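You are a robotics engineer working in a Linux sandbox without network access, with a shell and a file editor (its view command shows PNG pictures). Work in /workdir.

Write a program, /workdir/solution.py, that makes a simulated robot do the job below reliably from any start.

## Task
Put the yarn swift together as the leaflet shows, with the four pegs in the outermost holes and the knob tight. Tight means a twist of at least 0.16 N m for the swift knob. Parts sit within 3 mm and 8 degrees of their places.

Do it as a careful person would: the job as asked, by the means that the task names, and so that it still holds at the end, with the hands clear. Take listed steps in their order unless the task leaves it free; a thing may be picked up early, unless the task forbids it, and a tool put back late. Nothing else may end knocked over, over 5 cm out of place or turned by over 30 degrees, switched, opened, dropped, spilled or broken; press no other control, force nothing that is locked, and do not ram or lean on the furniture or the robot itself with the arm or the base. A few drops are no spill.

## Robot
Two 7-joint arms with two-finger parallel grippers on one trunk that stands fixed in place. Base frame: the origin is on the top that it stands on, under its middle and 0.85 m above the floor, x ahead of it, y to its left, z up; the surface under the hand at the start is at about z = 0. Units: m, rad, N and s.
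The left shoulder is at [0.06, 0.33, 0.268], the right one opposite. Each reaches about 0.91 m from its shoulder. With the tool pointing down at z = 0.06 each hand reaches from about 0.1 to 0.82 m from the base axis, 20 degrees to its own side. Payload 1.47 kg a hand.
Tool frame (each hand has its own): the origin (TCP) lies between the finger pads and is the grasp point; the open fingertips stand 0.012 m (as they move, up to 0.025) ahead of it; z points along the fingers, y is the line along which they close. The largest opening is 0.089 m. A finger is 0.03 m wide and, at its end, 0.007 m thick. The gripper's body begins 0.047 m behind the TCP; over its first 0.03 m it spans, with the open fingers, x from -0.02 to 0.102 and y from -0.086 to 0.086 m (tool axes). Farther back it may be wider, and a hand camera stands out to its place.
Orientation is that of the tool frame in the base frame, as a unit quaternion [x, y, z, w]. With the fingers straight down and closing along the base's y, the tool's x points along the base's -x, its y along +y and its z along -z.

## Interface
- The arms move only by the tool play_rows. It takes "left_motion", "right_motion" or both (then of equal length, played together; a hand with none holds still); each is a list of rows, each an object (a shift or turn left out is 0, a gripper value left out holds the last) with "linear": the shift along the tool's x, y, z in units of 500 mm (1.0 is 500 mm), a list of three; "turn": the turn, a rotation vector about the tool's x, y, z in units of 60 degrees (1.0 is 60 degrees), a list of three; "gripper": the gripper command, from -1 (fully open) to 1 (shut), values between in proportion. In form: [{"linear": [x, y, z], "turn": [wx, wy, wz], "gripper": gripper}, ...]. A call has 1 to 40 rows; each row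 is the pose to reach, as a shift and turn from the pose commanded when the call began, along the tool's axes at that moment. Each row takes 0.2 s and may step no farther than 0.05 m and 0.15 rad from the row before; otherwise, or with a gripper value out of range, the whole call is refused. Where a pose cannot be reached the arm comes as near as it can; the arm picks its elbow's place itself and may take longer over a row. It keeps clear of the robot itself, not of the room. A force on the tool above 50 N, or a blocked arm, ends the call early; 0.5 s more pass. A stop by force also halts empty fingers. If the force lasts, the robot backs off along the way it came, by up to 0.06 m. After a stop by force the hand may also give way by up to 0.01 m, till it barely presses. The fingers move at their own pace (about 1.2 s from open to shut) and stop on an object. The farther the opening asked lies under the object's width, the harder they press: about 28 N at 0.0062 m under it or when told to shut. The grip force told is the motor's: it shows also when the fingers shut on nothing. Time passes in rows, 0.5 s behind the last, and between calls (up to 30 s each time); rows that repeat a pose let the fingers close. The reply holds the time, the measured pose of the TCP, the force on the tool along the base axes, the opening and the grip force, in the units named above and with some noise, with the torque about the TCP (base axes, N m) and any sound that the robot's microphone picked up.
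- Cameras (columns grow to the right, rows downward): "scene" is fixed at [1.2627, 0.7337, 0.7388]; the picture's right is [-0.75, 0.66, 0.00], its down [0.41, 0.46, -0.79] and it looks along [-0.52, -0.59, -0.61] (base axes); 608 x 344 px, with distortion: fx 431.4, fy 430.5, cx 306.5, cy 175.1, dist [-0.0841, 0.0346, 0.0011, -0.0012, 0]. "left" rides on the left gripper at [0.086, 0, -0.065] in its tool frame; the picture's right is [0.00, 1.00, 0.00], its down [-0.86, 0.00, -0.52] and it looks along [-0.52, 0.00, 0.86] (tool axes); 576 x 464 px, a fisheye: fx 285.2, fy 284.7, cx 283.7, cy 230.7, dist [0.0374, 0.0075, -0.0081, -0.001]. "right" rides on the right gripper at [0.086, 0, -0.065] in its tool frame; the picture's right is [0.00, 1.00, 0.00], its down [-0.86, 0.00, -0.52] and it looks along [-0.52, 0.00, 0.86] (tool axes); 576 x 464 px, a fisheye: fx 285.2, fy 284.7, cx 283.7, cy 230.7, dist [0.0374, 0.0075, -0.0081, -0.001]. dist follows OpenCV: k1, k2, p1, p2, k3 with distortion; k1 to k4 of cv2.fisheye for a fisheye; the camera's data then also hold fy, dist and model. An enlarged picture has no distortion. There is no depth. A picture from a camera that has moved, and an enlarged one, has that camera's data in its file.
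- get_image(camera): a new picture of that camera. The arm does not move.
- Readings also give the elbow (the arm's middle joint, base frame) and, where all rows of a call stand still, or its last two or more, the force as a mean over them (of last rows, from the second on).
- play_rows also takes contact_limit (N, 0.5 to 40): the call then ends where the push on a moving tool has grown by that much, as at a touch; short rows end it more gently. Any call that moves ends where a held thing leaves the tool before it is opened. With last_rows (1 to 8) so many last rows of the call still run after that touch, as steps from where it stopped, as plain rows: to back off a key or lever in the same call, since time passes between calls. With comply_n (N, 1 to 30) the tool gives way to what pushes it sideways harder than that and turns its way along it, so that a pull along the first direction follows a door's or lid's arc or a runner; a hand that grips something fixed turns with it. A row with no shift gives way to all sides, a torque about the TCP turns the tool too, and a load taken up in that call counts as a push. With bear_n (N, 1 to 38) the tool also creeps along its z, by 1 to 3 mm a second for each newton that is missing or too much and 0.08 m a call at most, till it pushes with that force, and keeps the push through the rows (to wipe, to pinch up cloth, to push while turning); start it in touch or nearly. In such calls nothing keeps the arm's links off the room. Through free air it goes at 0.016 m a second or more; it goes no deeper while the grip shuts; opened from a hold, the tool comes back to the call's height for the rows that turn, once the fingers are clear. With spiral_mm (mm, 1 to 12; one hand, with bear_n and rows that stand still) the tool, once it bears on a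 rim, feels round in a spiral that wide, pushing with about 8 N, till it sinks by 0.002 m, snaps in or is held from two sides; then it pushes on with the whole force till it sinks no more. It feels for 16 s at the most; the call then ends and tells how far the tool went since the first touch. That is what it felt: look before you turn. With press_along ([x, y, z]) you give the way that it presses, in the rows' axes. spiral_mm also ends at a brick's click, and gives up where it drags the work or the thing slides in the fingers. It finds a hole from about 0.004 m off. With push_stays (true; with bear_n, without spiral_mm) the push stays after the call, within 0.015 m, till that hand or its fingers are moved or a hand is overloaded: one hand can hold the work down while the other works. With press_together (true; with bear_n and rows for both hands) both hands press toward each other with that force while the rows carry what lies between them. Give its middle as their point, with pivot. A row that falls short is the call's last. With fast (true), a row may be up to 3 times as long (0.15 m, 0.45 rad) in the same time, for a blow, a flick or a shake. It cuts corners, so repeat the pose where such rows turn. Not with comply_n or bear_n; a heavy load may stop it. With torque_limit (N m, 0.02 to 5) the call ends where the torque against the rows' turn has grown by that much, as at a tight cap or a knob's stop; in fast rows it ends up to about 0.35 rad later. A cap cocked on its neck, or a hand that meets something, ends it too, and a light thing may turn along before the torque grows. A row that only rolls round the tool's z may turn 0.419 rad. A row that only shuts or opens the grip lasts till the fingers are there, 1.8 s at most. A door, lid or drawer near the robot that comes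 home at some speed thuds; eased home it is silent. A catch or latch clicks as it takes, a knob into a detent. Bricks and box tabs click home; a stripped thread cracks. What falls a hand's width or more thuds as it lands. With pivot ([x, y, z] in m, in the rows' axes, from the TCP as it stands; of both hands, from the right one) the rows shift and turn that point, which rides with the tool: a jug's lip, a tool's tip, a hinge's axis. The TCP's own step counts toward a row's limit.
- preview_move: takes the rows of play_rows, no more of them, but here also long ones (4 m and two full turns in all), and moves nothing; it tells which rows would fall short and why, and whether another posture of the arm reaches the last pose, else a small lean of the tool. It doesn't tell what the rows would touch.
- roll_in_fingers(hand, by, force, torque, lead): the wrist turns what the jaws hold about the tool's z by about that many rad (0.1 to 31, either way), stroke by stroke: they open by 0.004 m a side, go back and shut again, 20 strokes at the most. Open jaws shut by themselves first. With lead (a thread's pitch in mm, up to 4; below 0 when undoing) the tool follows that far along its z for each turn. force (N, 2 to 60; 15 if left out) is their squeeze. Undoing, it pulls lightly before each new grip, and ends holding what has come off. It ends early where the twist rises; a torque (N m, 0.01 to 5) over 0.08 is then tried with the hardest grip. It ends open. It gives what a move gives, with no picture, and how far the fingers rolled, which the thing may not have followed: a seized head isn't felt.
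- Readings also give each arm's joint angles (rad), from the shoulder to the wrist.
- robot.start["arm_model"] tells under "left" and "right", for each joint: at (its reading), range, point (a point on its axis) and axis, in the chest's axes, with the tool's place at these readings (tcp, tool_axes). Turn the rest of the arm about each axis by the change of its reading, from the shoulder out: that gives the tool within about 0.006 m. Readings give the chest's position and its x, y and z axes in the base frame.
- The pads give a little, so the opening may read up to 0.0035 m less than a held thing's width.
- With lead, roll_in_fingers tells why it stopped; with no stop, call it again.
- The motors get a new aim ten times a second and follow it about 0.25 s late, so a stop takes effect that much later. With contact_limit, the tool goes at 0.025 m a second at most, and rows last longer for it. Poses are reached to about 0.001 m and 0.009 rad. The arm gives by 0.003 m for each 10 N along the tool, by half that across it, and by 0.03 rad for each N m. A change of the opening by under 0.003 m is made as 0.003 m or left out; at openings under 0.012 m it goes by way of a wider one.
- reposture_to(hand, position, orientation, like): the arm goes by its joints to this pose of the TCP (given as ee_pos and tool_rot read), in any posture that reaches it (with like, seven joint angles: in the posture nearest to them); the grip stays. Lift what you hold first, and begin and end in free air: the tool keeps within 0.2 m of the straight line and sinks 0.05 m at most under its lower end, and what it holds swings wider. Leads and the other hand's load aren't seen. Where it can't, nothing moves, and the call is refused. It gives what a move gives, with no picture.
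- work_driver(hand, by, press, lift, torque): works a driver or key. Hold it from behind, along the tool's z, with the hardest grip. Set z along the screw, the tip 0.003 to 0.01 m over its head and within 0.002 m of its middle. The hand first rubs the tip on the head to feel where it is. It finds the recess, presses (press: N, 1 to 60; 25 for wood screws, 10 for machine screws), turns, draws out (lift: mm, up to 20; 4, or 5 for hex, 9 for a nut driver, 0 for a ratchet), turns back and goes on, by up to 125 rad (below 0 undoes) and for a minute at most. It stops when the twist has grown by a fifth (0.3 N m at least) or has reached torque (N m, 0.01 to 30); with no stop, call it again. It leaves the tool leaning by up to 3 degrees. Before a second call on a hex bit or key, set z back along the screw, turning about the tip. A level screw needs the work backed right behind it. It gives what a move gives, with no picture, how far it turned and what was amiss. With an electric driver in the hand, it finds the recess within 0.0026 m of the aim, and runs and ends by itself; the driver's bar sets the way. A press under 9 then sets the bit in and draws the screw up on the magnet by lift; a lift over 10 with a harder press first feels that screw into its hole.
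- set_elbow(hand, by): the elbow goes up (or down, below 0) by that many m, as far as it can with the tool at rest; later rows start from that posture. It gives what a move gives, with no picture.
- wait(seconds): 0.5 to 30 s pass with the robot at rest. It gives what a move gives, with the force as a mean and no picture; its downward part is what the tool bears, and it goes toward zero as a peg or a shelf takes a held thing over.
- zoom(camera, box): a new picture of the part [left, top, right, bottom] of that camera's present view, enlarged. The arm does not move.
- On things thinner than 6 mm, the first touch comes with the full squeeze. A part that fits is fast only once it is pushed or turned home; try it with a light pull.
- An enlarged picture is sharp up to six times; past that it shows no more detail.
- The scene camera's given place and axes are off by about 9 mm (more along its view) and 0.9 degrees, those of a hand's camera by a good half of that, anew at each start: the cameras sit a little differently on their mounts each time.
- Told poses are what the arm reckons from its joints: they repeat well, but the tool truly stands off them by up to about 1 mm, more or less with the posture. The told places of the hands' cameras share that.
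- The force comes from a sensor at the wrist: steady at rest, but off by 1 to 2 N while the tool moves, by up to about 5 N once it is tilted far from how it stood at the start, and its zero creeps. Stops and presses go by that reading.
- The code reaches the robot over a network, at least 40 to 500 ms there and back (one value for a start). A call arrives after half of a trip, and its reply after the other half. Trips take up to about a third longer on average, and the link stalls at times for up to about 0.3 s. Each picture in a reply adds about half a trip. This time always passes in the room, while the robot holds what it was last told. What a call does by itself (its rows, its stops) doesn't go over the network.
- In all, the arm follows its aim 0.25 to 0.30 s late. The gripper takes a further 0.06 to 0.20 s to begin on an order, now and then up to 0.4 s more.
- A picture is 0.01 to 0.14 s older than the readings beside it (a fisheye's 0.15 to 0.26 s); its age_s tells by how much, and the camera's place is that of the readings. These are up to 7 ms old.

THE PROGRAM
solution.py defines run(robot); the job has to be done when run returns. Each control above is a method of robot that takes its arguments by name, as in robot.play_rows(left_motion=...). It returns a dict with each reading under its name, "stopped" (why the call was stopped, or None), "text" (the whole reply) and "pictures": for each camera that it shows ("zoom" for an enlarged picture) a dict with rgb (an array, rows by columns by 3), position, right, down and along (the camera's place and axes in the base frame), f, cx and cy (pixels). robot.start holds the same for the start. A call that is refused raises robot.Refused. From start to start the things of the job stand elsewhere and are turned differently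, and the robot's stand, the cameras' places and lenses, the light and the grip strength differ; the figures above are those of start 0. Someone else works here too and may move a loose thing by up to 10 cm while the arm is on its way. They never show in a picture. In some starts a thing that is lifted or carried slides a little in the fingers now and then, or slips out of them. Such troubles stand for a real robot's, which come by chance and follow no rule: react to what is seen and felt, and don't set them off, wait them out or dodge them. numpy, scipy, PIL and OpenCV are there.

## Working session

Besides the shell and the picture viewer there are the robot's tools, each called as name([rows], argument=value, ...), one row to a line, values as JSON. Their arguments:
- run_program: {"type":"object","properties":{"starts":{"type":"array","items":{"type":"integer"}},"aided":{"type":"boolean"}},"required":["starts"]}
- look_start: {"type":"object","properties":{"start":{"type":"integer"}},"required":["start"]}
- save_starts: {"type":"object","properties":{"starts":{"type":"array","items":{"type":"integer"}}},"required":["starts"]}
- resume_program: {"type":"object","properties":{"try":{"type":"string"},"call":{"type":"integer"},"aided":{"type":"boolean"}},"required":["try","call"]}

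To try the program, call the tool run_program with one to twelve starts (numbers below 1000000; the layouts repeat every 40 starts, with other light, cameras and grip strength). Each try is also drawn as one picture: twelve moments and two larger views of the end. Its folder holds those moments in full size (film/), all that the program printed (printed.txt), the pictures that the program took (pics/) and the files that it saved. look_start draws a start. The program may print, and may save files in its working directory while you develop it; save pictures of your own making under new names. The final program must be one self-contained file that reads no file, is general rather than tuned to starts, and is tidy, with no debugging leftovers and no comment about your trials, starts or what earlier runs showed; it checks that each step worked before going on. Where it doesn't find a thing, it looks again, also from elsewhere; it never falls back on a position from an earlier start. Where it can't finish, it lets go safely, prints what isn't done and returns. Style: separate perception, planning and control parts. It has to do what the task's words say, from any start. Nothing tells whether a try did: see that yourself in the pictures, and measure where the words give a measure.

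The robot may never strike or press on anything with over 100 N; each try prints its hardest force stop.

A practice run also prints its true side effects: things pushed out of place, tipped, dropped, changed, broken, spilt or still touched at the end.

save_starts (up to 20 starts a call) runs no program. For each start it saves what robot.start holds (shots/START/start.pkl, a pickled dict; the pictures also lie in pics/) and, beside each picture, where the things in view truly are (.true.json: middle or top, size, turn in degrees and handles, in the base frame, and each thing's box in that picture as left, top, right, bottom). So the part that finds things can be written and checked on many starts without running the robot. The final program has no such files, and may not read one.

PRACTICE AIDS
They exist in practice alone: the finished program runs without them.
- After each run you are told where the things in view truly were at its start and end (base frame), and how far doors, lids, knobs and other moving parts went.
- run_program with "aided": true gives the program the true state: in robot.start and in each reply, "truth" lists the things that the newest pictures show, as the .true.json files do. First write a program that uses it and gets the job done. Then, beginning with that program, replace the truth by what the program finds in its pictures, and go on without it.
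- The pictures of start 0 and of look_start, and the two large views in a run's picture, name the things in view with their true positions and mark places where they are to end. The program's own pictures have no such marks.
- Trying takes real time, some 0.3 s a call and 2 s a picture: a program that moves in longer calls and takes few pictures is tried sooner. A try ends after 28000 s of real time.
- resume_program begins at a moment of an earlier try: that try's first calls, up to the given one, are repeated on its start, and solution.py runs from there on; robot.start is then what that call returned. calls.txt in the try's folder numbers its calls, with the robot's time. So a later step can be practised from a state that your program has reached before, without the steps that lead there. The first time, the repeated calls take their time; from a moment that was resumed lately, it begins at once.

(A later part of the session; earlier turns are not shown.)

```bash
cd /workdir && cat src/g_job.py && cat dev/build.py dev/drop.py
```

```text
# ======================================================================================
# Control: taking, fitting and tightening
# ======================================================================================

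TIGHT = 0.25                # N m; well over the 0.16 that is asked for
ATTEMPTS = 10


class Fitter:
    """The single steps of the job, each with its checks."""

    def __init__(self, crew):
        self.crew, self.scene, self.planner = crew, crew.scene, crew.planner

    def pick(self, thing, seat):
        return self.planner.pick(thing, seat, self.crew.joints(), self.crew.bias())

    def hover(self, thing, choose):
        """Takes an open hand to just short of the grasp that choose() gives; returns it and the grasp as seen there."""
        kind, searched = thing.kind, False
        for _ in range(5):
            reach = choose()
            if reach is None:
                raise Trouble(f'no hand can get at the {kind.name}')
            if not self.crew.hands[reach.side].calibrated:
                self.crew.go_and_see(origin(thing.pose), 0.3, sides=[reach.side])
            hand = self.crew.travel(Reach(reach.side, backed_off(reach.tool, HOVER), reach.posture))
            hand.grip(approach_opening(kind))
            hand.rest()
            before, found = thing.pose, settle_pose(kind, self.crew.watch(hand, thing), thing.pose, 0.003)
            if found.good or found.support > FAIR_SUPPORT and length(origin(found.pose) - origin(before)) < 0.0025:
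                thing.pose = found.pose
            elif not searched or found.support < 0.3 and not found.hidden:
                self.crew.search(thing)
                searched = True
                continue
            grasp = following(reach.tool, kind, before, thing.pose)
            change = inverse(reach.tool) @ grasp
            if length(origin(change)) < 0.005 and length(rotation_vector(change)) < 0.08:
                return hand, self.planner.clear_of_ground(thing, grasp[None])[0]
        raise Trouble(f'the {kind.name} was not seen well enough to take it')

    def approach(self, thing, choose):
        """Brings open fingers round the thing and returns that hand."""
        kind, doubted = thing.kind, np.full(3, np.inf)
        for _ in range(3):
            hand, grasp = self.hover(thing, choose)
            hand.line_up(backed_off(grasp, 0.055 if kind is PEG else 0.035), tolerance=0.0006)
            hand.slide(grasp, 0.002, contact_limit=6)
            if length(origin(hand.tool) - origin(grasp)) > 0.003:
                self.planner.shunned[hand.side].append(hand.joints)
            else:
                spread = [0.001, 0.001, 0.0003 if kind is PEG else 0.001, 0.01, 0.01, min(kind.turn_doubt, 0.05)]
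                found = self.crew.measure(hand, thing, spread, hand.near(thing))
                if found.support > FAIR_SUPPORT or found.hidden or length(origin(thing.pose) - doubted) < 0.002:
                    return hand
                doubted = origin(thing.pose)
            hand.move(backed_off(grasp, HOVER))
        raise Trouble(f'the fingers did not get round the {kind.name}')

    def take(self, thing, seat):
        """Picks the thing up so that it can be brought to its seat, and returns the hand that holds it."""
        hand = self.approach(thing, lambda: self.pick(thing, seat))
        hand.grip(0.0)
        if abs(hand.opening - thing.kind.width) > 0.003:
            hand.grip(approach_opening(thing.kind))
            hand.move(backed_off(hand.tool, HOVER))
            raise Trouble(f'the fingers did not close on the {thing.kind.name}')
        lift = LIFT + self.scene.threaded(thing)
        hand.thing, hand.hold = thing, pinched(inverse(hand.tool) @ thing.pose)
        hand.source = hand.tool @ hand.hold, lift, hand.joints
        hand.move(shifted(hand.tool, lift * Z), 0.01)
        hand.rest()
        self.crew.measure_hold(hand)
        return hand

    def turn_cross(self, angle):
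        """Leads the cross round on the spindle between loose fingers."""
        self.crew.check_swift()
        reach = self.planner.turning_grasp(angle, self.crew.joints(), self.crew.bias())
        hand = self.crew.travel(reach and Reach(reach.side, backed_off(reach.tool, HOVER), reach.posture))
        hand.grip(approach_opening(LOWER_ARM) + 0.008)
        if not hand.slide(reach.tool, 0.002, contact_limit=4):
            hand.grip(release_opening(LOWER_ARM))
            arc = turned_about(hand.tool, origin(self.scene.of(FOOT)[0].pose), np.linspace(0, angle, 31)[1:])
            hand.play(arc, contact_limit=6)
            for part in self.scene.cross():
                part.pose = hand.tool @ inverse(reach.tool) @ part.pose
        hand.draw_back()
        self.crew.check_swift()

    def fetch(self, thing, seat):
        """Takes the thing; where no one grasp brings it to its seat, it is first laid elsewhere or uncovered."""
        for _ in range(3):
            if self.pick(thing, seat):
                break
            problem = self.planner, thing, seat, self.crew.joints(), self.crew.bias()
            if spare := thing.kind in (WASHER, KNOB) and spare_seat(*problem):
                self.put(self.take(thing, spare), spare)
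                self.crew.search(thing)
            elif angle := freeing_turn(*problem):
                self.turn_cross(angle)
            else:
                break
        return self.take(thing, seat)

    def sight(self, hand, seat, places):
        """Measures the hold and the seat from a new place over it; returns the tool pose that seats the part, or None."""
        thing, kind = hand.thing, hand.thing.kind
        reach = self.planner.put(thing, seat, hand.reach, hand.hold, hand.spheres())
        if reach is None:
            raise Trouble(f'the {kind.name} cannot be brought to its place as it is held')
        self.crew.travel(self.planner.lookout(reach, thing, seat, hand.field_of_view(), hand.spheres(), places))
        places.append(origin(hand.tool))
        hand.rest()
        seen = self.crew.measure_hold(hand) and self.measure_seat(hand, seat)
        return seating_tool(kind, seat, hand.hold, hand.tool) if seen else None

    def measure_seat(self, hand, seat):
        """Brings the place of the seat up to date; False if it is not there."""
        crew, base = self.crew, seat.base
        if base.kind is FOOT:
            found = crew.measure(hand, base, [0.002, 0.002, 0.001, 0, 0, 0])
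            there = found.support > FAIR_SUPPORT or found.hidden
            return there and (not seat.across or crew.measure_cross(hand, seat.across))
        if base.kind in ARMS:
            if not crew.measure_cross(hand, base):
                return False
            end = corners([0.13, -0.025, 0.01], [0.21, 0.025, 0.01]) * [np.sign(seat.offset[0]), 1, 1]
            crew.measure(hand, base, [0.001, 0.001, 0.001, 0.002, 0.005, 0.005], place(base.pose, end))
        return True

    def lower(self, hand, height, limit):
        """Goes down till the tool is at that height or bears on something, and tells how far short it is."""
        step, before = limit / 6000, np.inf
        while height + 0.001 < hand.tool[2, 3] < before - 0.0007:
            before = hand.tool[2, 3]
            hand.slide(shifted(hand.tool, -min(before - height, 40 * step) * Z), step, contact_limit=limit)
        return hand.tool[2, 3] - height

    def is_held_sideways(self, hand):
        """Whether a small step to either side meets resistance, as it does with the spindle in the held part."""
        middle, ends = hand.tool, []
        for way in (1, -1):
            if not hand.slide(shifted(middle, way * 0.003 * axis(middle, 1)), 0.0003, contact_limit=3):
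                return False
            ends.append(origin(hand.tool))
        hand.slide(pose(np.mean(ends, axis=0), axes(middle)))
        return True

    def poise(self, hand, seat, seated):
        """Lines the underside of the held part up just over the way to its seat."""
        underside = origin(hand.hold @ pose(-hand.thing.kind.height / 2 * Z))
        hand.line_up(shifted(seated, (seat.depth + 0.004) * Z), underside)
        hand.rest()

    def sinks_home(self, hand, seat, seated):
        """Lowers the held part as far as it goes; True if it can then be let go."""
        short = self.lower(hand, seated[2, 3] + seat.short, 3.0 if hand.thing.kind is PEG else 7.0)
        return short < seat.slack and (not seat.shallow or self.is_held_sideways(hand))

    def thread_on(self, hand, seat, seated):
        """Lets the held part down the spindle, feeling round wherever it sticks; True once it can be let go."""
        self.poise(hand, seat, seated)
        for turn in (0, 0, 0.02, -0.02, 0.045, -0.045) if seat.across else (0, 0, 0):
            if self.sinks_home(hand, seat, seated):
                return True
            aim, = turned_about(at_height(seated, hand.tool[2, 3] + 0.001), origin(seat.pose), [turn])
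            hand.slide(aim, 0.001, contact_limit=5)
            hand.spiral()
        return self.sinks_home(hand, seat, seated)

    def plug_in(self, hand, seat, trials):
        """Tries the held peg lightly at one tool pose after another, since a firm press would tip the swift."""
        for trial in trials:
            self.poise(hand, seat, trial)
            if self.sinks_home(hand, seat, trial):
                return True
            hand.move(at_height(hand.tool, trial[2, 3] + seat.depth + 0.004), 0.005)
        return False

    def put(self, hand, seat):
        """Sets the held part on its seat, lets go and draws back; a part that will not go there is put back."""
        thing, places = hand.thing, []
        for radius, count in ((0.0016, 2), (0.0016, 6), (0.003, 8)):
            seated = self.sight(hand, seat, places)
            if seated is None:
                continue
            hand.move(at_height(seated, hand.tool[2, 3]))
            trials = [seated, *round_about(seated, radius, count)]
            if self.plug_in(hand, seat, trials) if thing.kind is PEG else self.thread_on(hand, seat, seated):
                hand.release()
                thing.pose = pose(origin(seat.pose), axes(seated @ hand.hold))
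                hand.draw_back()
                return
            hand.move(at_height(hand.tool, seated[2, 3] + seat.depth + 0.012), 0.005)
        self.put_back(hand)
        raise Trouble(f'the {thing.kind.name} did not go in')

    def put_back(self, hand):
        """Sets the held part down where it was taken, or else on what lies under it."""
        source, lift, posture = hand.source
        tool = source @ inverse(hand.hold)
        with contextlib.suppress(Trouble):
            self.crew.travel(Reach(hand.side, shifted(tool, lift * Z), posture))
            hand.line_up(shifted(tool, lift * Z))
        self.lower(hand, tool[2, 3], 5.0)
        hand.release()
        self.planner.shunned[hand.side].append(posture)
        hand.draw_back()

    def find_on_seat(self, hand, thing, seat):
        """Looks for the thing on and over its seat, and keeps its pose if it is there."""
        hull = thing.hull()
        found = fit_seated(self.crew.watch(hand, thing, np.concatenate([hull, hull + seat.depth * Z])), thing, seat.depth)
        if found.good:
            thing.pose = found.pose
        return found.good

    def take_stock(self, thing, seat):
        """Finds a loose thing anew after a step has failed."""
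        if length(level(origin(thing.pose) - origin(seat.pose))) < 0.02:
            thing.pose = seat.pose
            if self.find_on_seat(self.crew.go_and_see(origin(thing.pose), 0.2, subject=thing), thing, seat):
                return
        self.crew.search(thing, [seat.pose])

    def install(self, thing, seat):
        """Brings the thing to its seat, starting over where a step fails."""
        for postures in self.planner.shunned.values():
            postures.clear()
        for attempt in range(ATTEMPTS):
            try:
                if self.crew.holder(thing) and attempt % 2 == 0:
                    self.put_back(self.crew.holder(thing))
                if attempt and not self.crew.holder(thing):
                    self.take_stock(thing, seat)
                    self.crew.check_swift()
                    if seat.bears(thing):
                        return
                hand = self.crew.holder(thing) or self.fetch(thing, seat)
                self.put(hand, seat)
                if self.find_on_seat(hand, thing, seat) and seat.bears(thing):
                    thing.pose = at_height(thing.pose, seat.pose[2, 3])
                    return
            except (Trouble, Slipped) as trouble:
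                print(f'Trying again: {trouble}.')
        raise Impossible(f'the {thing.kind.name} could not be put in its place')

    def screw_down(self, knob):
        """Turns the knob till the twist is reached; True if it then sits on the washer, else it is eased off again."""
        foot, = self.scene.of(FOOT)
        home = foot.pose[2, 3] + CROSS_BOTTOM + ARM_HEIGHT + WASHER_HEIGHT + KNOB_HEIGHT / 2
        hand = self.approach(knob, lambda: self.planner.screwing_grasp(knob, self.crew.joints(), self.crew.bias()))
        hold, tight = inverse(hand.tool) @ knob.pose, False
        for _ in range(6):
            tight = 'torque asked' in (hand.roll(31, TIGHT) or '')
            hand.rest()
            knob.pose = pose(origin(hand.tool @ hold))
            self.crew.measure(hand, knob, [0.0015, 0.0015, 0.0015, 0, 0, 0.2])
            if tight:
                break
            hand.move(pose(origin(knob.pose), spin(Z, bearing(axis(hand.tool, 1)) - np.pi / 2)) @ inverse(holds(KNOB)[0]))
        down = knob.pose[2, 3] < home + 0.004
        if tight and not down:
            hand.roll(-7, 2 * TIGHT)
            hand.grip(approach_opening(KNOB))
        hand.draw_back()
        return tight and down

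    def tighten(self, knob):
        for _ in range(3):
            try:
                if self.screw_down(knob):
                    return
            except Trouble as trouble:
                print(f'Trying again: {trouble}.')
        raise Impossible('the knob did not get tight')


# ======================================================================================
# The job
# ======================================================================================

class Job:
    def __init__(self, robot):
        self.crew = Crew(robot)
        self.fitter = Fitter(self.crew)
        self.scene, self.planner = self.crew.scene, self.crew.planner
        self.left_to_do = ['lower washer', 'lower arm', 'upper arm', 'upper washer', 'knob'] + 4 * ['peg']

    def step(self, thing, seat):
        self.fitter.install(thing, seat)
        self.scene.fitted.append(thing)
        if thing.kind is KNOB:
            self.fitter.tighten(thing)
        self.left_to_do.pop(0)

    def clear_the_way(self, cross, steps):
        """Moves those things to a free place that the cross would cover; each step is a thing and its seat."""
        for thing, seat in steps:
            ahead = self.planner.supposing([other for other in self.scene.things if other.kind not in ARMS] + cross)
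            joints, bias = self.crew.joints(), self.crew.bias()
            then, now = (p.best_grasps(thing, joints, bias, 1)[1].min(initial=np.inf) for p in (ahead, self.planner))
            spare = then > now + 6 and spare_seat(self.planner, thing, seat, joints, bias, cross)
            if spare:
                self.fitter.install(thing, spare)

    def fit_pegs(self, arms):
        """Fills the far holes first, so that no peg stands in the arm's way to the next one."""
        shoulder = self.planner.arms[self.crew.working].shoulder
        pegs, seats = (sorted(group, key=lambda item: -length(origin(item.pose) - shoulder))
                       for group in (self.scene.of(PEG), peg_seats(arms)))
        while pegs:
            doable = ((peg, seat) for seat in seats for peg in pegs if self.fitter.pick(peg, seat))
            peg, seat = next(doable, (pegs[0], seats[0]))
            self.step(peg, seat)
            pegs.remove(peg)
            seats.remove(seat)

    def do(self):
        crew, scene = self.crew, self.scene
        for hand in crew.hands.values():
            hand.calibrate()
        crew.survey()
        (foot,), (knob,), (lower,), (upper,) = (scene.of(kind) for kind in (FOOT, KNOB, *ARMS))
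        first, second = sorted(scene.of(WASHER), key=lambda washer: length(origin(washer.pose) - origin(foot.pose)))
        self.step(first, spindle_seat(foot, WASHER, HUB_TOP))
        later = [second, knob, *scene.of(PEG)]
        angle = cross_angle(self.planner, foot, [lower, upper], later, crew.joints(), crew.bias())
        on_top = [(second, spindle_seat(foot, WASHER, CROSS_BOTTOM + ARM_HEIGHT)), (knob, knob_seat(foot))]
        self.clear_the_way(laid_cross(foot, angle), on_top)
        self.step(lower, lower_arm_seat(foot, angle))
        self.step(upper, upper_arm_seat(foot, lower))
        for thing, seat in on_top:
            self.step(thing, seat)
        with contextlib.suppress(Trouble):
            crew.check_swift()
        self.fit_pegs([lower, upper])

    def withdraw(self):
        """Leaves the hands empty and clear of the work."""
        for hand in self.crew.hands.values():
            with contextlib.suppress(Trouble, Slipped):
                if hand.thing:
                    self.fitter.put_back(hand)
            with contextlib.suppress(Trouble, Slipped):
                if hand.tool[2, 3] < 0.24:
                    hand.slide(self.planner.raised(hand.reach, 0.26).tool)


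def run(robot):
    job = Job(robot)
    try:
        job.do()
    except (Impossible, Trouble) as reason:
        print(f'Stopped, since {reason}. Not done: {", ".join(job.left_to_do)}.')
    job.withdraw()
import glob,sys
s=''.join(open(f).read() for f in sorted(glob.glob('/workdir/src/*.py')))
if 'final' not in sys.argv:
    s+='\n'+open('/workdir/dev/hook.py').read()
    for a in sys.argv[1:]: s+='\n'+open(a).read()
open('/workdir/solution.py','w').write(s); compile(s,'solution.py','exec'); print(len(s.split('\n')),'lines')
import random as _random
_dropped, _plain_take, _rng = [], Fitter.take, _random.Random()
DROPS = {'washer': 2, 'knob': 1, 'peg': 3}
def _take(self, thing, seat):
    hand = _plain_take(self, thing, seat)
    if not _dropped: _rng.seed(str(hand.joints.round(2)))
    if thing not in _dropped and sum(t.kind is thing.kind for t in _dropped) < DROPS.get(thing.kind.name, 0):
        _dropped.append(thing)
        d = np.array([_rng.uniform(-.004, .004), _rng.uniform(-.004, .004), _rng.uniform(0.0, 0.05)])
        hand.move(shifted(hand.tool, d)); log('DROP', thing.kind.name, _d(thing.pose))
        for g in (1 - 2 * (thing.kind.width + 0.012) / FULL_OPENING, 1): hand.link.call('play_rows', **{hand.side + '_motion': [{'gripper': g}]})
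        hand.rest()
    return hand
Fitter.take = _take
```

```bash
cd /workdir && cat src/d_find.py && sed -n 100,197p src/b_kit.py
```

```text
# ======================================================================================
# Perception: finding the kit
# ======================================================================================

SEARCH_MARGIN = 0.14        # how far round the board loose parts are looked for


@dataclass(eq=False)
class Scene:
    """What is known of the table: the board (its pose is that of its top), the racks and the things."""
    board: np.ndarray
    racks: list = field(default_factory=list)
    things: list = field(default_factory=list)
    fitted: list = field(default_factory=list)      # those of the things that sit on the swift

    def ground(self):
        table = Solid(shifted(self.board, -(BOARD_SIZE[2] + 0.05) * Z), np.array([2.0, 2.0, 0.05]))
        return [table, Solid(shifted(self.board, -BOARD_SIZE[2] / 2 * Z), BOARD_SIZE / 2)]

    def solids(self, without=()):
        """Everything that stands above the ground."""
        return self.racks + [s for thing in self.things if thing not in without for s in thing.solids()]

    def of(self, *kinds):
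        return [thing for thing in self.things if thing.kind in kinds]

    def cross(self):
        """The fitted things that turn together on the spindle."""
        return [thing for thing in self.fitted if thing.kind in (*ARMS, PEG)]

    def threaded(self, thing):
        """How far the thing's middle lies under the spindle's tip, if it is on the spindle."""
        offset = origin(self.of(FOOT)[0].pose) + SPINDLE_TOP * Z - origin(thing.pose)
        return max(offset[2], 0) * (length(level(offset)) < 0.01)

    def is_taken(self, thing):
        """Whether the thing would stand in another one."""
        room = max(thing.kind.solids[0].half.min() - 0.005, 0.002)
        return any(solid.distance(origin(thing.pose)) < room for solid in self.solids() if solid.half[0] > 0.005)

    def mask(self, view, thing, without=()):
        """The view with all masked that may stand between the camera and the thing."""
        floor = thing.pose[2, 3] + 0.01 * (thing.kind is FOOT)
        hulls = [solid.hull() for solid in self.solids([thing, *without])]
        return view.hide([np.maximum(hull, [-9, -9, floor]) for hull in hulls if hull[:, 2].max() > floor + 0.001])

    def off_board(self, points):
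        """How far the points lie outside the board's edge; below zero over it."""
        return Solid(self.board, np.array([*BOARD_SIZE[:2] / 2, 9.0])).distance(points)

    def ground_height(self, points):
        return self.board[2, 3] - BOARD_SIZE[2] * (self.off_board(points) > 0)

    def top_height(self, points):
        """The height at which something let down at these points would come to rest."""
        height = self.ground_height(points)
        for solid in self.solids():
            if solid.half[0] > 0.012:
                over = solid.distance(level(points) + solid.pose[2, 3] * Z) < 0
                height = np.maximum(height, over * (solid.pose[2, 3] + solid.half[2]))
        return height

    def spots(self, step, margin):
        """A grid of points over the board and round it."""
        reach = BOARD_SIZE[:2] / 2 + margin
        return place(self.board, lattice(np.arange(-reach[0], reach[0], step), np.arange(-reach[1], reach[1], step), [0.0]))


def find_mount(views, tool):
    """The camera's pose in the tool frame, from its pictures of the open fingers; None if they are unclear."""
    found = fit(views, OPEN_FINGERS, tool, [0.006] * 3 + [0.012] * 3)
    return inverse(found.pose) @ views[0].pose if found.support > SURE_SUPPORT else None


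def felt_evidence(views, points):
    """From 0 to 1 for each point: whether the views show felt there, which is much less red than the table."""
    votes, seen = np.zeros(len(points)), np.full(len(points), 0.3)
    for view in views:
        red, green, blue = sample(view.log, view.project(points)).T
        tint = green - red - np.percentile((view.log[..., 1] - view.log[..., 0])[view.clear > 0], 40)
        felt = (tint > 0.18) & (tint < 0.55) & (green - blue > -0.08) & (green - blue < 0.25) & (green > 4.0)
        weight = view.sees(points) * (length(points - origin(view.pose)) < 1.8) * (length(points) < 1.15)
        votes, seen = votes + felt * weight, seen + weight
    return np.sqrt(votes / seen)


def find_board(views):
    """The pose of the board, to a few cm, from the patch of felt in any of the pictures; None if there is none."""
    step, size = 0.01, 241
    grid = lattice(*[(np.arange(size) - size // 2) * step] * 2, [BOARD_SIZE[2]])
    evidence = np.float32(felt_evidence(views, grid)).reshape(size, size)
    long, wide = np.rint(BOARD_SIZE[:2] / step).astype(int) | 1
    best, board = 0.15, None
    for angle in np.radians(np.arange(0, 180, 3)):
        turned = sample(evidence, (grid @ spin(Z, angle).T)[:, 1::-1] / step + size // 2).reshape(size, size)
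        inside, around = cv2.blur(turned, (wide, long)), cv2.blur(turned, (wide + 12, long + 12))
        score = (2 * inside - 1.75 * around).ravel()
        if score.max() > best:
            best, board = score.max(), pose(spin(Z, angle) @ grid[score.argmax()], spin(Z, angle))
    return board


def fit_board(view, rough):
    """The board's pose, by the edges of its felt in a near view."""
    starts = [T for T in (find_board([view]), rough) if T is not None]
    return best_fit(fit([view], FELT, T, [0.02, 0.02, 0, 0, 0, 0.04]) for T in starts)


def red_cast(view, board):
    """How much redder than it is the felt looks in this view; 0 if too little of it shows."""
    points = place(board, lattice(np.linspace(-0.3, 0.3, 40), np.linspace(-0.1, 0.1, 14), [0.0]))
    red, green, _ = sample(view.log, view.project(points[view.sees(points)])).T
    return np.percentile(red - green, 18) - FELT_REDNESS if len(red) > 150 else 0.0


def unseen_room(board):
    """The room over the board in which parts may stand that have not been found yet."""
    return Solid(board, np.array([*BOARD_SIZE[:2] / 2, RACK_HEIGHT + PEG_LENGTH]))


def likeness(kind, views, poses, probes=slice(None)):
    """From -1 to 1 for each pose: whether the part's tone is there and not beside it, over the views that show it."""
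    points = place(poses, kind.probes[probes].reshape(-1, 3))
    total, seen = np.zeros(len(poses)), np.full(len(poses), 0.15)
    for view in views:
        pixels = view.project(points)
        tone, clear = sample(view.log @ np.float32(kind.shape.tone), pixels), sample(view.clear, pixels).mean(1)
        weight = (clear > 0.9) * np.minimum(0.45 / length(origin(poses) - origin(view.pose)), 1) ** 3
        total, seen = total + weight * np.tanh((tone[:, ::2] - tone[:, 1::2]) / 0.25).mean(1), seen + weight
    return total / seen


def likely_poses(kind, views, poses, count, apart):
    """The best few of the poses, no two of them nearer than `apart`."""
    if len(poses) > 3000:
        poses = poses[np.argsort(-likeness(kind, views, poses, slice(0, 12, 3)))[:3000]]
    scores, best = likeness(kind, views, poses), []
    while len(best) < count and scores.max(initial=0) > 0.25:
        best.append(poses[scores.argmax()])
        scores[length(level(origin(poses) - origin(best[-1]))) < apart] = 0
    return best


def resting_spots(scene):
    """Points on the ground and on top of things where a loose part could lie."""
    spots = level(scene.spots(0.005, SEARCH_MARGIN))
    ground, top = scene.ground_height(spots), scene.top_height(spots)
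    return np.concatenate([spots + ground[:, None] * Z, (spots + top[:, None] * Z)[top > ground]])


def arm_guesses(views, spots):
    """Arm poses that would put two of its holes on two dark dots."""
    dots = np.array([origin(T) for T in likely_poses(HOLE, views, pose(spots + ARM_HEIGHT * Z), 60, 0.015)])
    guesses = [shifted(pose(a - ARM_HEIGHT / 2 * Z, spin(Z, bearing(b - a))), -inner * unit(b - a))
               for a, b in itertools.permutations(dots, 2) for inner, outer in itertools.combinations([*-HOLES[::-1], *HOLES], 2)
               if abs(length(b - a) - (outer - inner)) < 0.006 and abs(a[2] - b[2]) < 0.002]
    return np.reshape(guesses, (-1, 4, 4))


def guesses(kind, views, scene):
    """Rough poses at which a part of this kind may be, the likeliest first."""
    spots = resting_spots(scene)
    if kind in ARMS:
        return likely_poses(kind, views, arm_guesses(views, spots), 4, 0.02)
    if kind is not PEG:
        return likely_poses(kind, views, pose(spots + kind.height / 2 * Z), 2 if kind is FOOT else 6, 0.025)
    on_ground = spots[(scene.off_board(spots) < 0.06) & (spots[:, 2] < scene.board[2, 3] + 0.001)]
    return likely_poses(kind, views, pose(on_ground + (RACK_HEIGHT + PEG_LENGTH / 2 - TENON) * Z), 8, 0.02)


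def stray_guesses(kind, view, scene):
    """Rough poses for a part that has got away: on the bare ground first, then also among and on other things."""
    bare = copy.deepcopy(view).hide([solid.hull() for solid in scene.solids()])
    found, more = guesses(kind, [bare], scene)[:3], guesses(kind, [view], scene)
    return found + [T for T in more if all(length(origin(T) - origin(other)) > 0.008 for other in found)]


def peg_likeness(view, middles, directions, probes):
    """From -1 to 1 for each peg that has its middle there and lies that way: whether the view shows it."""
    across = unit(np.cross(directions, middles - origin(view.pose)))
    points = middles[:, None, None] + probes[..., 1:2] * across[:, None, None] + probes[..., 2:] * directions[:, None, None]
    pixels = view.project(points)
    tone = sample(view.log @ np.float32(BROWN), pixels)
    return (np.tanh((tone[..., 0] - tone[..., 1]) / 0.25) * sample(view.clear, pixels).min(-1)).mean(1)


def find_fallen_peg(views, scene):
    """A peg that lies or leans with its tenon on something, by views from two sides; None if there is none."""
    views = [scene.mask(copy.deepcopy(view), Thing(PEG, shifted(scene.board, (RACK_HEIGHT + 0.004) * Z))) for view in views]
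    tips = resting_spots(scene) + 0.005 * Z
    brown = np.min([np.where(view.sees(tips), sample(view.log @ np.float32(BROWN), view.project(tips)), -9) for view in views], 0)
    yaw, tilt, _ = np.radians(lattice(np.arange(0, 360, 8), np.arange(9, 110, 9), [0])).T
    directions = np.tile(spin(Z, yaw) @ spin(Y, tilt) @ Z, (200, 1))
    middles = np.repeat(tips[np.argsort(-brown)[:200]], len(yaw), axis=0) + PEG_LENGTH / 2 * directions
    for probes, count in ((PEG_PROBES[:8:2], 4000), (PEG_PROBES, 8)):
        best = np.argsort(-sum(peg_likeness(view, middles, directions, probes) for view in views))[:count]
        middles, directions = middles[best], directions[best]
    starts = [pose(middle, swing(Z, way * direction)) for middle, direction in zip(middles, directions) for way in (1, -1)]
    found = best_fit(fit(views, PEG.shape, T, [0.004, 0.004, 0.008, 0.1, 0.1, 0], axes(T)) for T in starts)
    return found.pose if found.good else None


def shape_at(kind, T):
    return STANDING_PEG if kind is PEG and axis(T, 2)[2] > 0.9 else kind.shape


def brass_mismatch(view, T):
    """The share of a knob at this pose that shows brass where it should not, or none where it should."""
    head, boss = (view.cover([place(T, cloud)]) & (view.clear > 0) for cloud in (KNOB.shape.bodies[0][0], BOSS))
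    if origin(inverse(T) @ view.pose)[2] > 0:
        boss &= ~head
    brass = view.log[..., 1] - view.log[..., 2] > 0.65
    return np.sum((brass ^ boss) & (head | boss)) / (head.sum() + 1)


def other_poses(kind, T):
    """The other ways in which a part may lie that looks much as it would at this pose."""
    if kind in ARMS:
        return [T @ pose(holes * (HOLES[1] - HOLES[0]) * X) for holes in (0, 1, -1, 2, -2)]
    leaning = [pose(origin(T), spin(heading(a), 0.55)) for a in np.arange(5) * 0.4 * np.pi]
    on_edge = [pose(origin(T) + (kind.width - kind.height) / 2 * Z, spin(heading(a), np.pi / 2))
               for a in np.arange(8 if kind is KNOB else 4) * np.pi / 4]
    return leaning + on_edge + [T @ FLIP] * (kind is KNOB)


def settle_pose(kind, view, guess, doubt=0.004):
    """The best fit near the guess: upright if that explains the outline, else however the part lies."""
    def refined(start, spread):
        found = fit([view], shape_at(kind, guess), start, [*spread, kind.turn_doubt], axes(start))
        found.support -= 1.5 * brass_mismatch(view, found.pose) if kind is KNOB else 0
        return found

    tip = 0.3 if kind in (WASHER, KNOB) else 0.04
    loose = [doubt, doubt, 0.003, tip, tip]
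    if angle_between(axis(guess, 2), Z) > 0.1:
        return refined(guess, loose)
    upright = pose(origin(guess), swing(axis(guess, 2), Z) @ axes(guess))
    found = refined(upright, [doubt, doubt, 0.0007 * (kind is not PEG), 0, 0])
    if kind in (FOOT, PEG) or found.support > 0.85:
        return found
    other = best_fit(refined(T, loose) for T in other_poses(kind, found.pose))
    return other if other.support > found.support + 0.08 else found


def shows(view, thing, cast):
    """Whether most of the thing is in the picture, and in its own colour but for the camera's red cast."""
    points = place(thing.pose, thing.kind.probes[:, 0])
    if view.sees(thing.hull()).mean() < 0.5 or not view.sees(points).any():
        return False
    red, green, _ = np.median(sample(view.log, view.project(points[view.sees(points)])), axis=0)
    low, high = thing.kind.redness
    return low < red - green - cast < high


def fit_held(kind, view, guess):
    """The pose of a part between the pads, which fix it but for a slide and a turn in their plane."""
    turn = kind.turn_doubt if kind is KNOB else 0.004 * (kind in ARMS)
    found = fit([view], kind.shape, guess, [0.001, 0.0003, 0.001, 0.005, 0.03, turn], axes(guess), search=False)
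    for slides, gain in (([0 * X], 0.03), (0.009 * np.array([X, -X, Z, -Z]), 0.15)):
        slid = best_fit(fit([view], kind.shape, guess @ pose(slide), [0.004, 0.0003, 0.004, 0.005, 0.08, turn], axes(guess))
                        for slide in slides)
        found = slid if slid.support > found.support + gain else found
        if found.support > SURE_SUPPORT or found.hidden:
            break
    return found


def fit_turned(view, arm):
    """The pose of an arm that may have turned on the spindle."""
    fits = []
    for angle, doubt in ((0, 0.02), (0, 0.2), (0.35, 0.2), (-0.35, 0.2), (0.7, 0.15), (-0.7, 0.15)):
        guess = arm.pose @ pose(R=spin(Z, angle))
        fits.append(fit([view], arm.kind.shape, guess, [0.0015, 0.0015, 0.001, 0.002, 0.005, doubt], axes(guess)))
        if fits[-1].support > SURE_SUPPORT:
            break
    return best_fit(fits)


def fit_seated(view, thing, depth):
    """The pose of a part that was let go over its seat, and may have stuck up to that much higher."""
    aside, up, tip = {PEG: (0.001, 0.002, 0.02), KNOB: (0.0007, 0.003, 0.03), WASHER: (0.0007, 0.004, 0.02)}.get(
        thing.kind, (0.001, 0.004, 0.01))
    spread = [aside, aside, up, tip, tip, 2 * thing.kind.turn_doubt]
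    fits = [fit([view], shape_at(thing.kind, thing.pose), shifted(thing.pose, height * Z), spread, axes(thing.pose))
            for height in np.arange(0, depth + 0.003, 0.009)]
    return fits[0] if fits[0].support > best_fit(fits).support - 0.05 else best_fit(fits)


def notch_evidence(views, T):
    """How much better the arm's middle hole shows on the floor of a notch than on its top face, from -1 to 1."""
    trust = []
    for depth in (0.0, ARM_HEIGHT / 2):
        hole = Shape(WOOD, edges=hole_edge((ARM_HEIGHT / 2 - depth) * Z, 0.0046, Z))
        trust.append(sum(fit([view], hole, T, [1e-4, 1e-4, 0, 0, 0, 0], search=False).support for view in views))
    return trust[1] - trust[0]


def racks_under(pegs, board):
    """The racks' solids, from the pegs that stand in them."""
    racks = []
    for a, b in itertools.combinations_with_replacement([origin(peg.pose) for peg in pegs], 2):
        if length(a - b) < 0.1:
            middle = level(a + b) / 2 + (board[2, 3] + RACK_HEIGHT / 2) * Z
            half = np.array([length(a - b) + 2 * RACK_OVERHANG, RACK_WIDTH, RACK_HEIGHT]) / 2
            racks.append((Solid(pose(middle, axes(board)), half), length(a - b)))
    pairs = [rack for rack, span in racks if span > 0]
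    return pairs + [rack for rack, span in racks if span == 0 and all(p.distance(origin(rack.pose)) > 0 for p in pairs)]

def arm_kind(name, notch):
    """An arm with its notch up (1) or down (-1)."""
    edges, holes, probes = [], [], []
    for face in (1, -1):
        z, gap = 10 * face, 18 * (face == notch)
        holes.append(hole_edge(mm(0, 0, 0 if gap else z), 0.0046, face * Z))
        for end in (1, -1):
            holes += [hole_edge(end * r * X + mm(0, 0, z), 0.0053, face * Z) for r in HOLES]
            edges += [straight_edge(mm(end * gap, y, z), mm(end * 200, y, z), y * Y / 15, face * Z, 30) for y in (15, -15)]
            edges.append(straight_edge(mm(end * 200, -15, z), mm(end * 200, 15, z), end * X, face * Z, 6))
    for x in np.concatenate([HOLES, -HOLES]):
        probes.append(spokes((10, 10), (0, 10), 4) + x * X)
    shape = Shape(WOOD, edges=np.concatenate(edges), marks=np.concatenate(holes))
    return Kind(name, shape, [Solid(pose(), mm(200, 15, 10))], np.concatenate(probes), ARM_HEIGHT,
                0.030, (-0.009, 0.0) if notch > 0 else (0.001, 0.010), (0, 8, 15), 2, 0.02)


FOOT = Kind('foot', Shape(BROWN, [[lathe((57.6, 0), (57.6, 13.5), count=64)],
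                                  [lathe((24, 18.3), (19, 26.3)), lathe((19, 26.3), (19, 44.5), (18.5, 45))]]),
            [cylinder(58, 0, 17), cylinder(22, 0, 45), cylinder(4, 0, 98)],
            np.concatenate([spokes((50, 14), (68, 5)), spokes((14, 35), (42, 16), 6)]), 0.0)
WASHER = Kind('washer', Shape(WHITE, [[lathe((16.6, -5), (16.97, -4.6), (16.97, 4.6), (16.6, 5))]],
                              marks=np.concatenate([hole_edge(mm(0, 0, 5 * s), 0.00462, s * Z) for s in (1, -1)])),
              [cylinder(17, -5, 5)], spokes((11, 5), (24, 0)), WASHER_HEIGHT, 0.034, (-0.004, 0.005), (0, 8, 15, 22, 32, 45), 48,
              redness=(-0.07, 0.16))
KNOB = Kind('knob', Shape(BROWN, [[lathe((16.95, -4.5), (16.9, 7.4), (16.25, 8.3), (2, 11.3), count=12) @ spin(Z, np.pi / 12)]]),
            [cylinder(17, -11.5, 11.5)], spokes((10, 5), (24, 0)), KNOB_HEIGHT, 0.033, (-0.008, 0.008),
            (0, 12, 25, 40, 50, 70, 90), 48, 0.2, (0.16, 1.0))
BOSS = lathe((9.5, -11.5), (9.5, -4.5))     # the brass nut under the knob's head
PEG = Kind('peg', Shape(BROWN, [[lathe((8.45, -39.5), (8.45, 49), (7.2, 52), (3.1, 56.5)),
                                 lathe((5, -39.5), (5, -55.3), (3.8, -56.5))]]),
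           [cylinder(8.5, -56.5, 56.5)], np.concatenate([spokes((2, z), (15, z), 4) for z in (5, 45, -30, 25, -12)]),
           PEG_LENGTH, 0.017, (0.018, 0.049), (0, 12, 24, 35, 46, 60, 75, 90), 24, redness=(0.16, 1.0))
PEG_PROBES = np.concatenate([PEG.probes[1::2], spokes((0, -48), (10, -48), 4)[1::2], mm([[(0, 0, 48), (0, 0, 66)]] * 2)])
STANDING_PEG = Shape(BROWN, [PEG.shape.bodies[0][:1]])
LOWER_ARM, UPPER_ARM = ARMS = arm_kind('arm with the notch up', 1), arm_kind('arm with the notch down', -1)
HOLE = Kind('hole', Shape(WOOD), [], spokes((10, 0), (0, 0), 8), 0.0)

FELT_REDNESS = -0.16
FELT = Shape(TEAL, edges=np.concatenate(
    [straight_edge(mm(-326, y, 0), mm(326, y, 0), y * Y / 121, count=40) for y in (121, -121)] +
    [straight_edge(mm(x, -121, 0), mm(x, 121, 0), x * X / 326, count=24) for x in (326, -326)]))


@dataclass(eq=False)
class Thing:
    kind: Kind
    pose: np.ndarray

    def solids(self):
        return [Solid(self.pose @ s.pose, s.half, s.round) for s in self.kind.solids]

    def hull(self):
        return np.concatenate([solid.hull() for solid in self.solids()])


def fingertip(opening):
    """How far the fingertips stand ahead of the TCP."""
    return np.sqrt(0.055 ** 2 - (opening / 2 - 0.009) ** 2) - 0.0303


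def finger_spheres(opening):
    """Rows of x, y, z and radius that cover both fingers and their links, in the tool frame."""
    s, tip = 500 * opening, 1000 * fingertip(opening)
    pivot, elbow = np.array([0, s + 11, tip - 46, 9]), np.array([0, 46 + 0.72 * s, -38 - 0.5 * s, 9])
    finger = np.concatenate([
        lattice([-12.5, -6, 0, 6, 12.5], [s + 3.5], tip - np.array([3.5, 11, 19, 28, 38]), [3.5]),
        lattice([-3.5, 3.5], [s + 9.5], tip - np.array([16, 26, 36]), [5]),
        np.linspace(pivot, elbow, 5), np.linspace(elbow, [0, 45, -78, 10], 4)[1:],
        np.linspace(pivot, [0, 20, -62, 15], 4)[1:]])
    return np.concatenate([finger, finger * [1, -1, 1, 1]]) / 1000


PALM_SPHERES = np.concatenate([
    lattice([-12, 4, 21], np.linspace(-44, 44, 7), [-55], [8]), lattice([4], [-30, 0, 30], [-74], [25]),
    lattice([0], [-22, 22], [-100], [33]), lattice([0], [-14, 14], [-128], [40]), [[0, 5, -165, 48]],
    lattice([-44], [-7, 7], [-96, -110], [15]),
    [[84, 0, -83, 16], [95, 0, -77, 15], [99, 0, -90, 16], [70, 0, -99, 18], [50, 0, -110, 20]]]) / 1000


def gripper_hulls(opening):
    """Convex pieces of the gripper as its own camera sees them, in the tool frame."""
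    s, tip = 500 * opening, 1000 * fingertip(opening)
    finger = [corners((-16, s, tip - 41), (16, s + 7, tip)), corners((-9, s + 5, tip - 50), (9, s + 15, tip - 10)),
              np.concatenate([corners((-16, s + 2, tip - 55), (16, s + 22, tip - 37)), corners((-16, 8, -70), (16, 90, -55))])]
    return [mm(piece * [1, side, 1]) for piece in finger for side in (1, -1)] + [mm(corners((-20, -55, -70), (30, 55, -46)))]


def open_finger_shape(side):
    """The silhouette of one fully open finger, which the hand's camera is set by."""
    edges = [((16.26, 51.22, 7.88), (16.34, 51.22, -4.12), Y, 14), ((15.24, 47.2, 10.57), (15.24, 50.6, 10.57), Z, 10),
             ((11.46, 44.31, 10.45), (-10.54, 44.31, 10.3), -Y, 18), ((-14.04, 44.31, 6.68), (-13.84, 44.31, -23.32), -Y, 24),
             ((8.03, 58.31, -1.17), (8.19, 58.31, -25.17), Y, 22), ((-15.36, 47, -27.98), (-15.36, 49.4, -27.98), -X, 8)]
    return np.concatenate([straight_edge(mm(a), mm(b), outward, count=count) for a, b, outward, count in edges]) * [1, side, 1]


OPEN_FINGERS = Shape(BLACK, edges=np.concatenate([open_finger_shape(side) for side in (1, -1)]))
```

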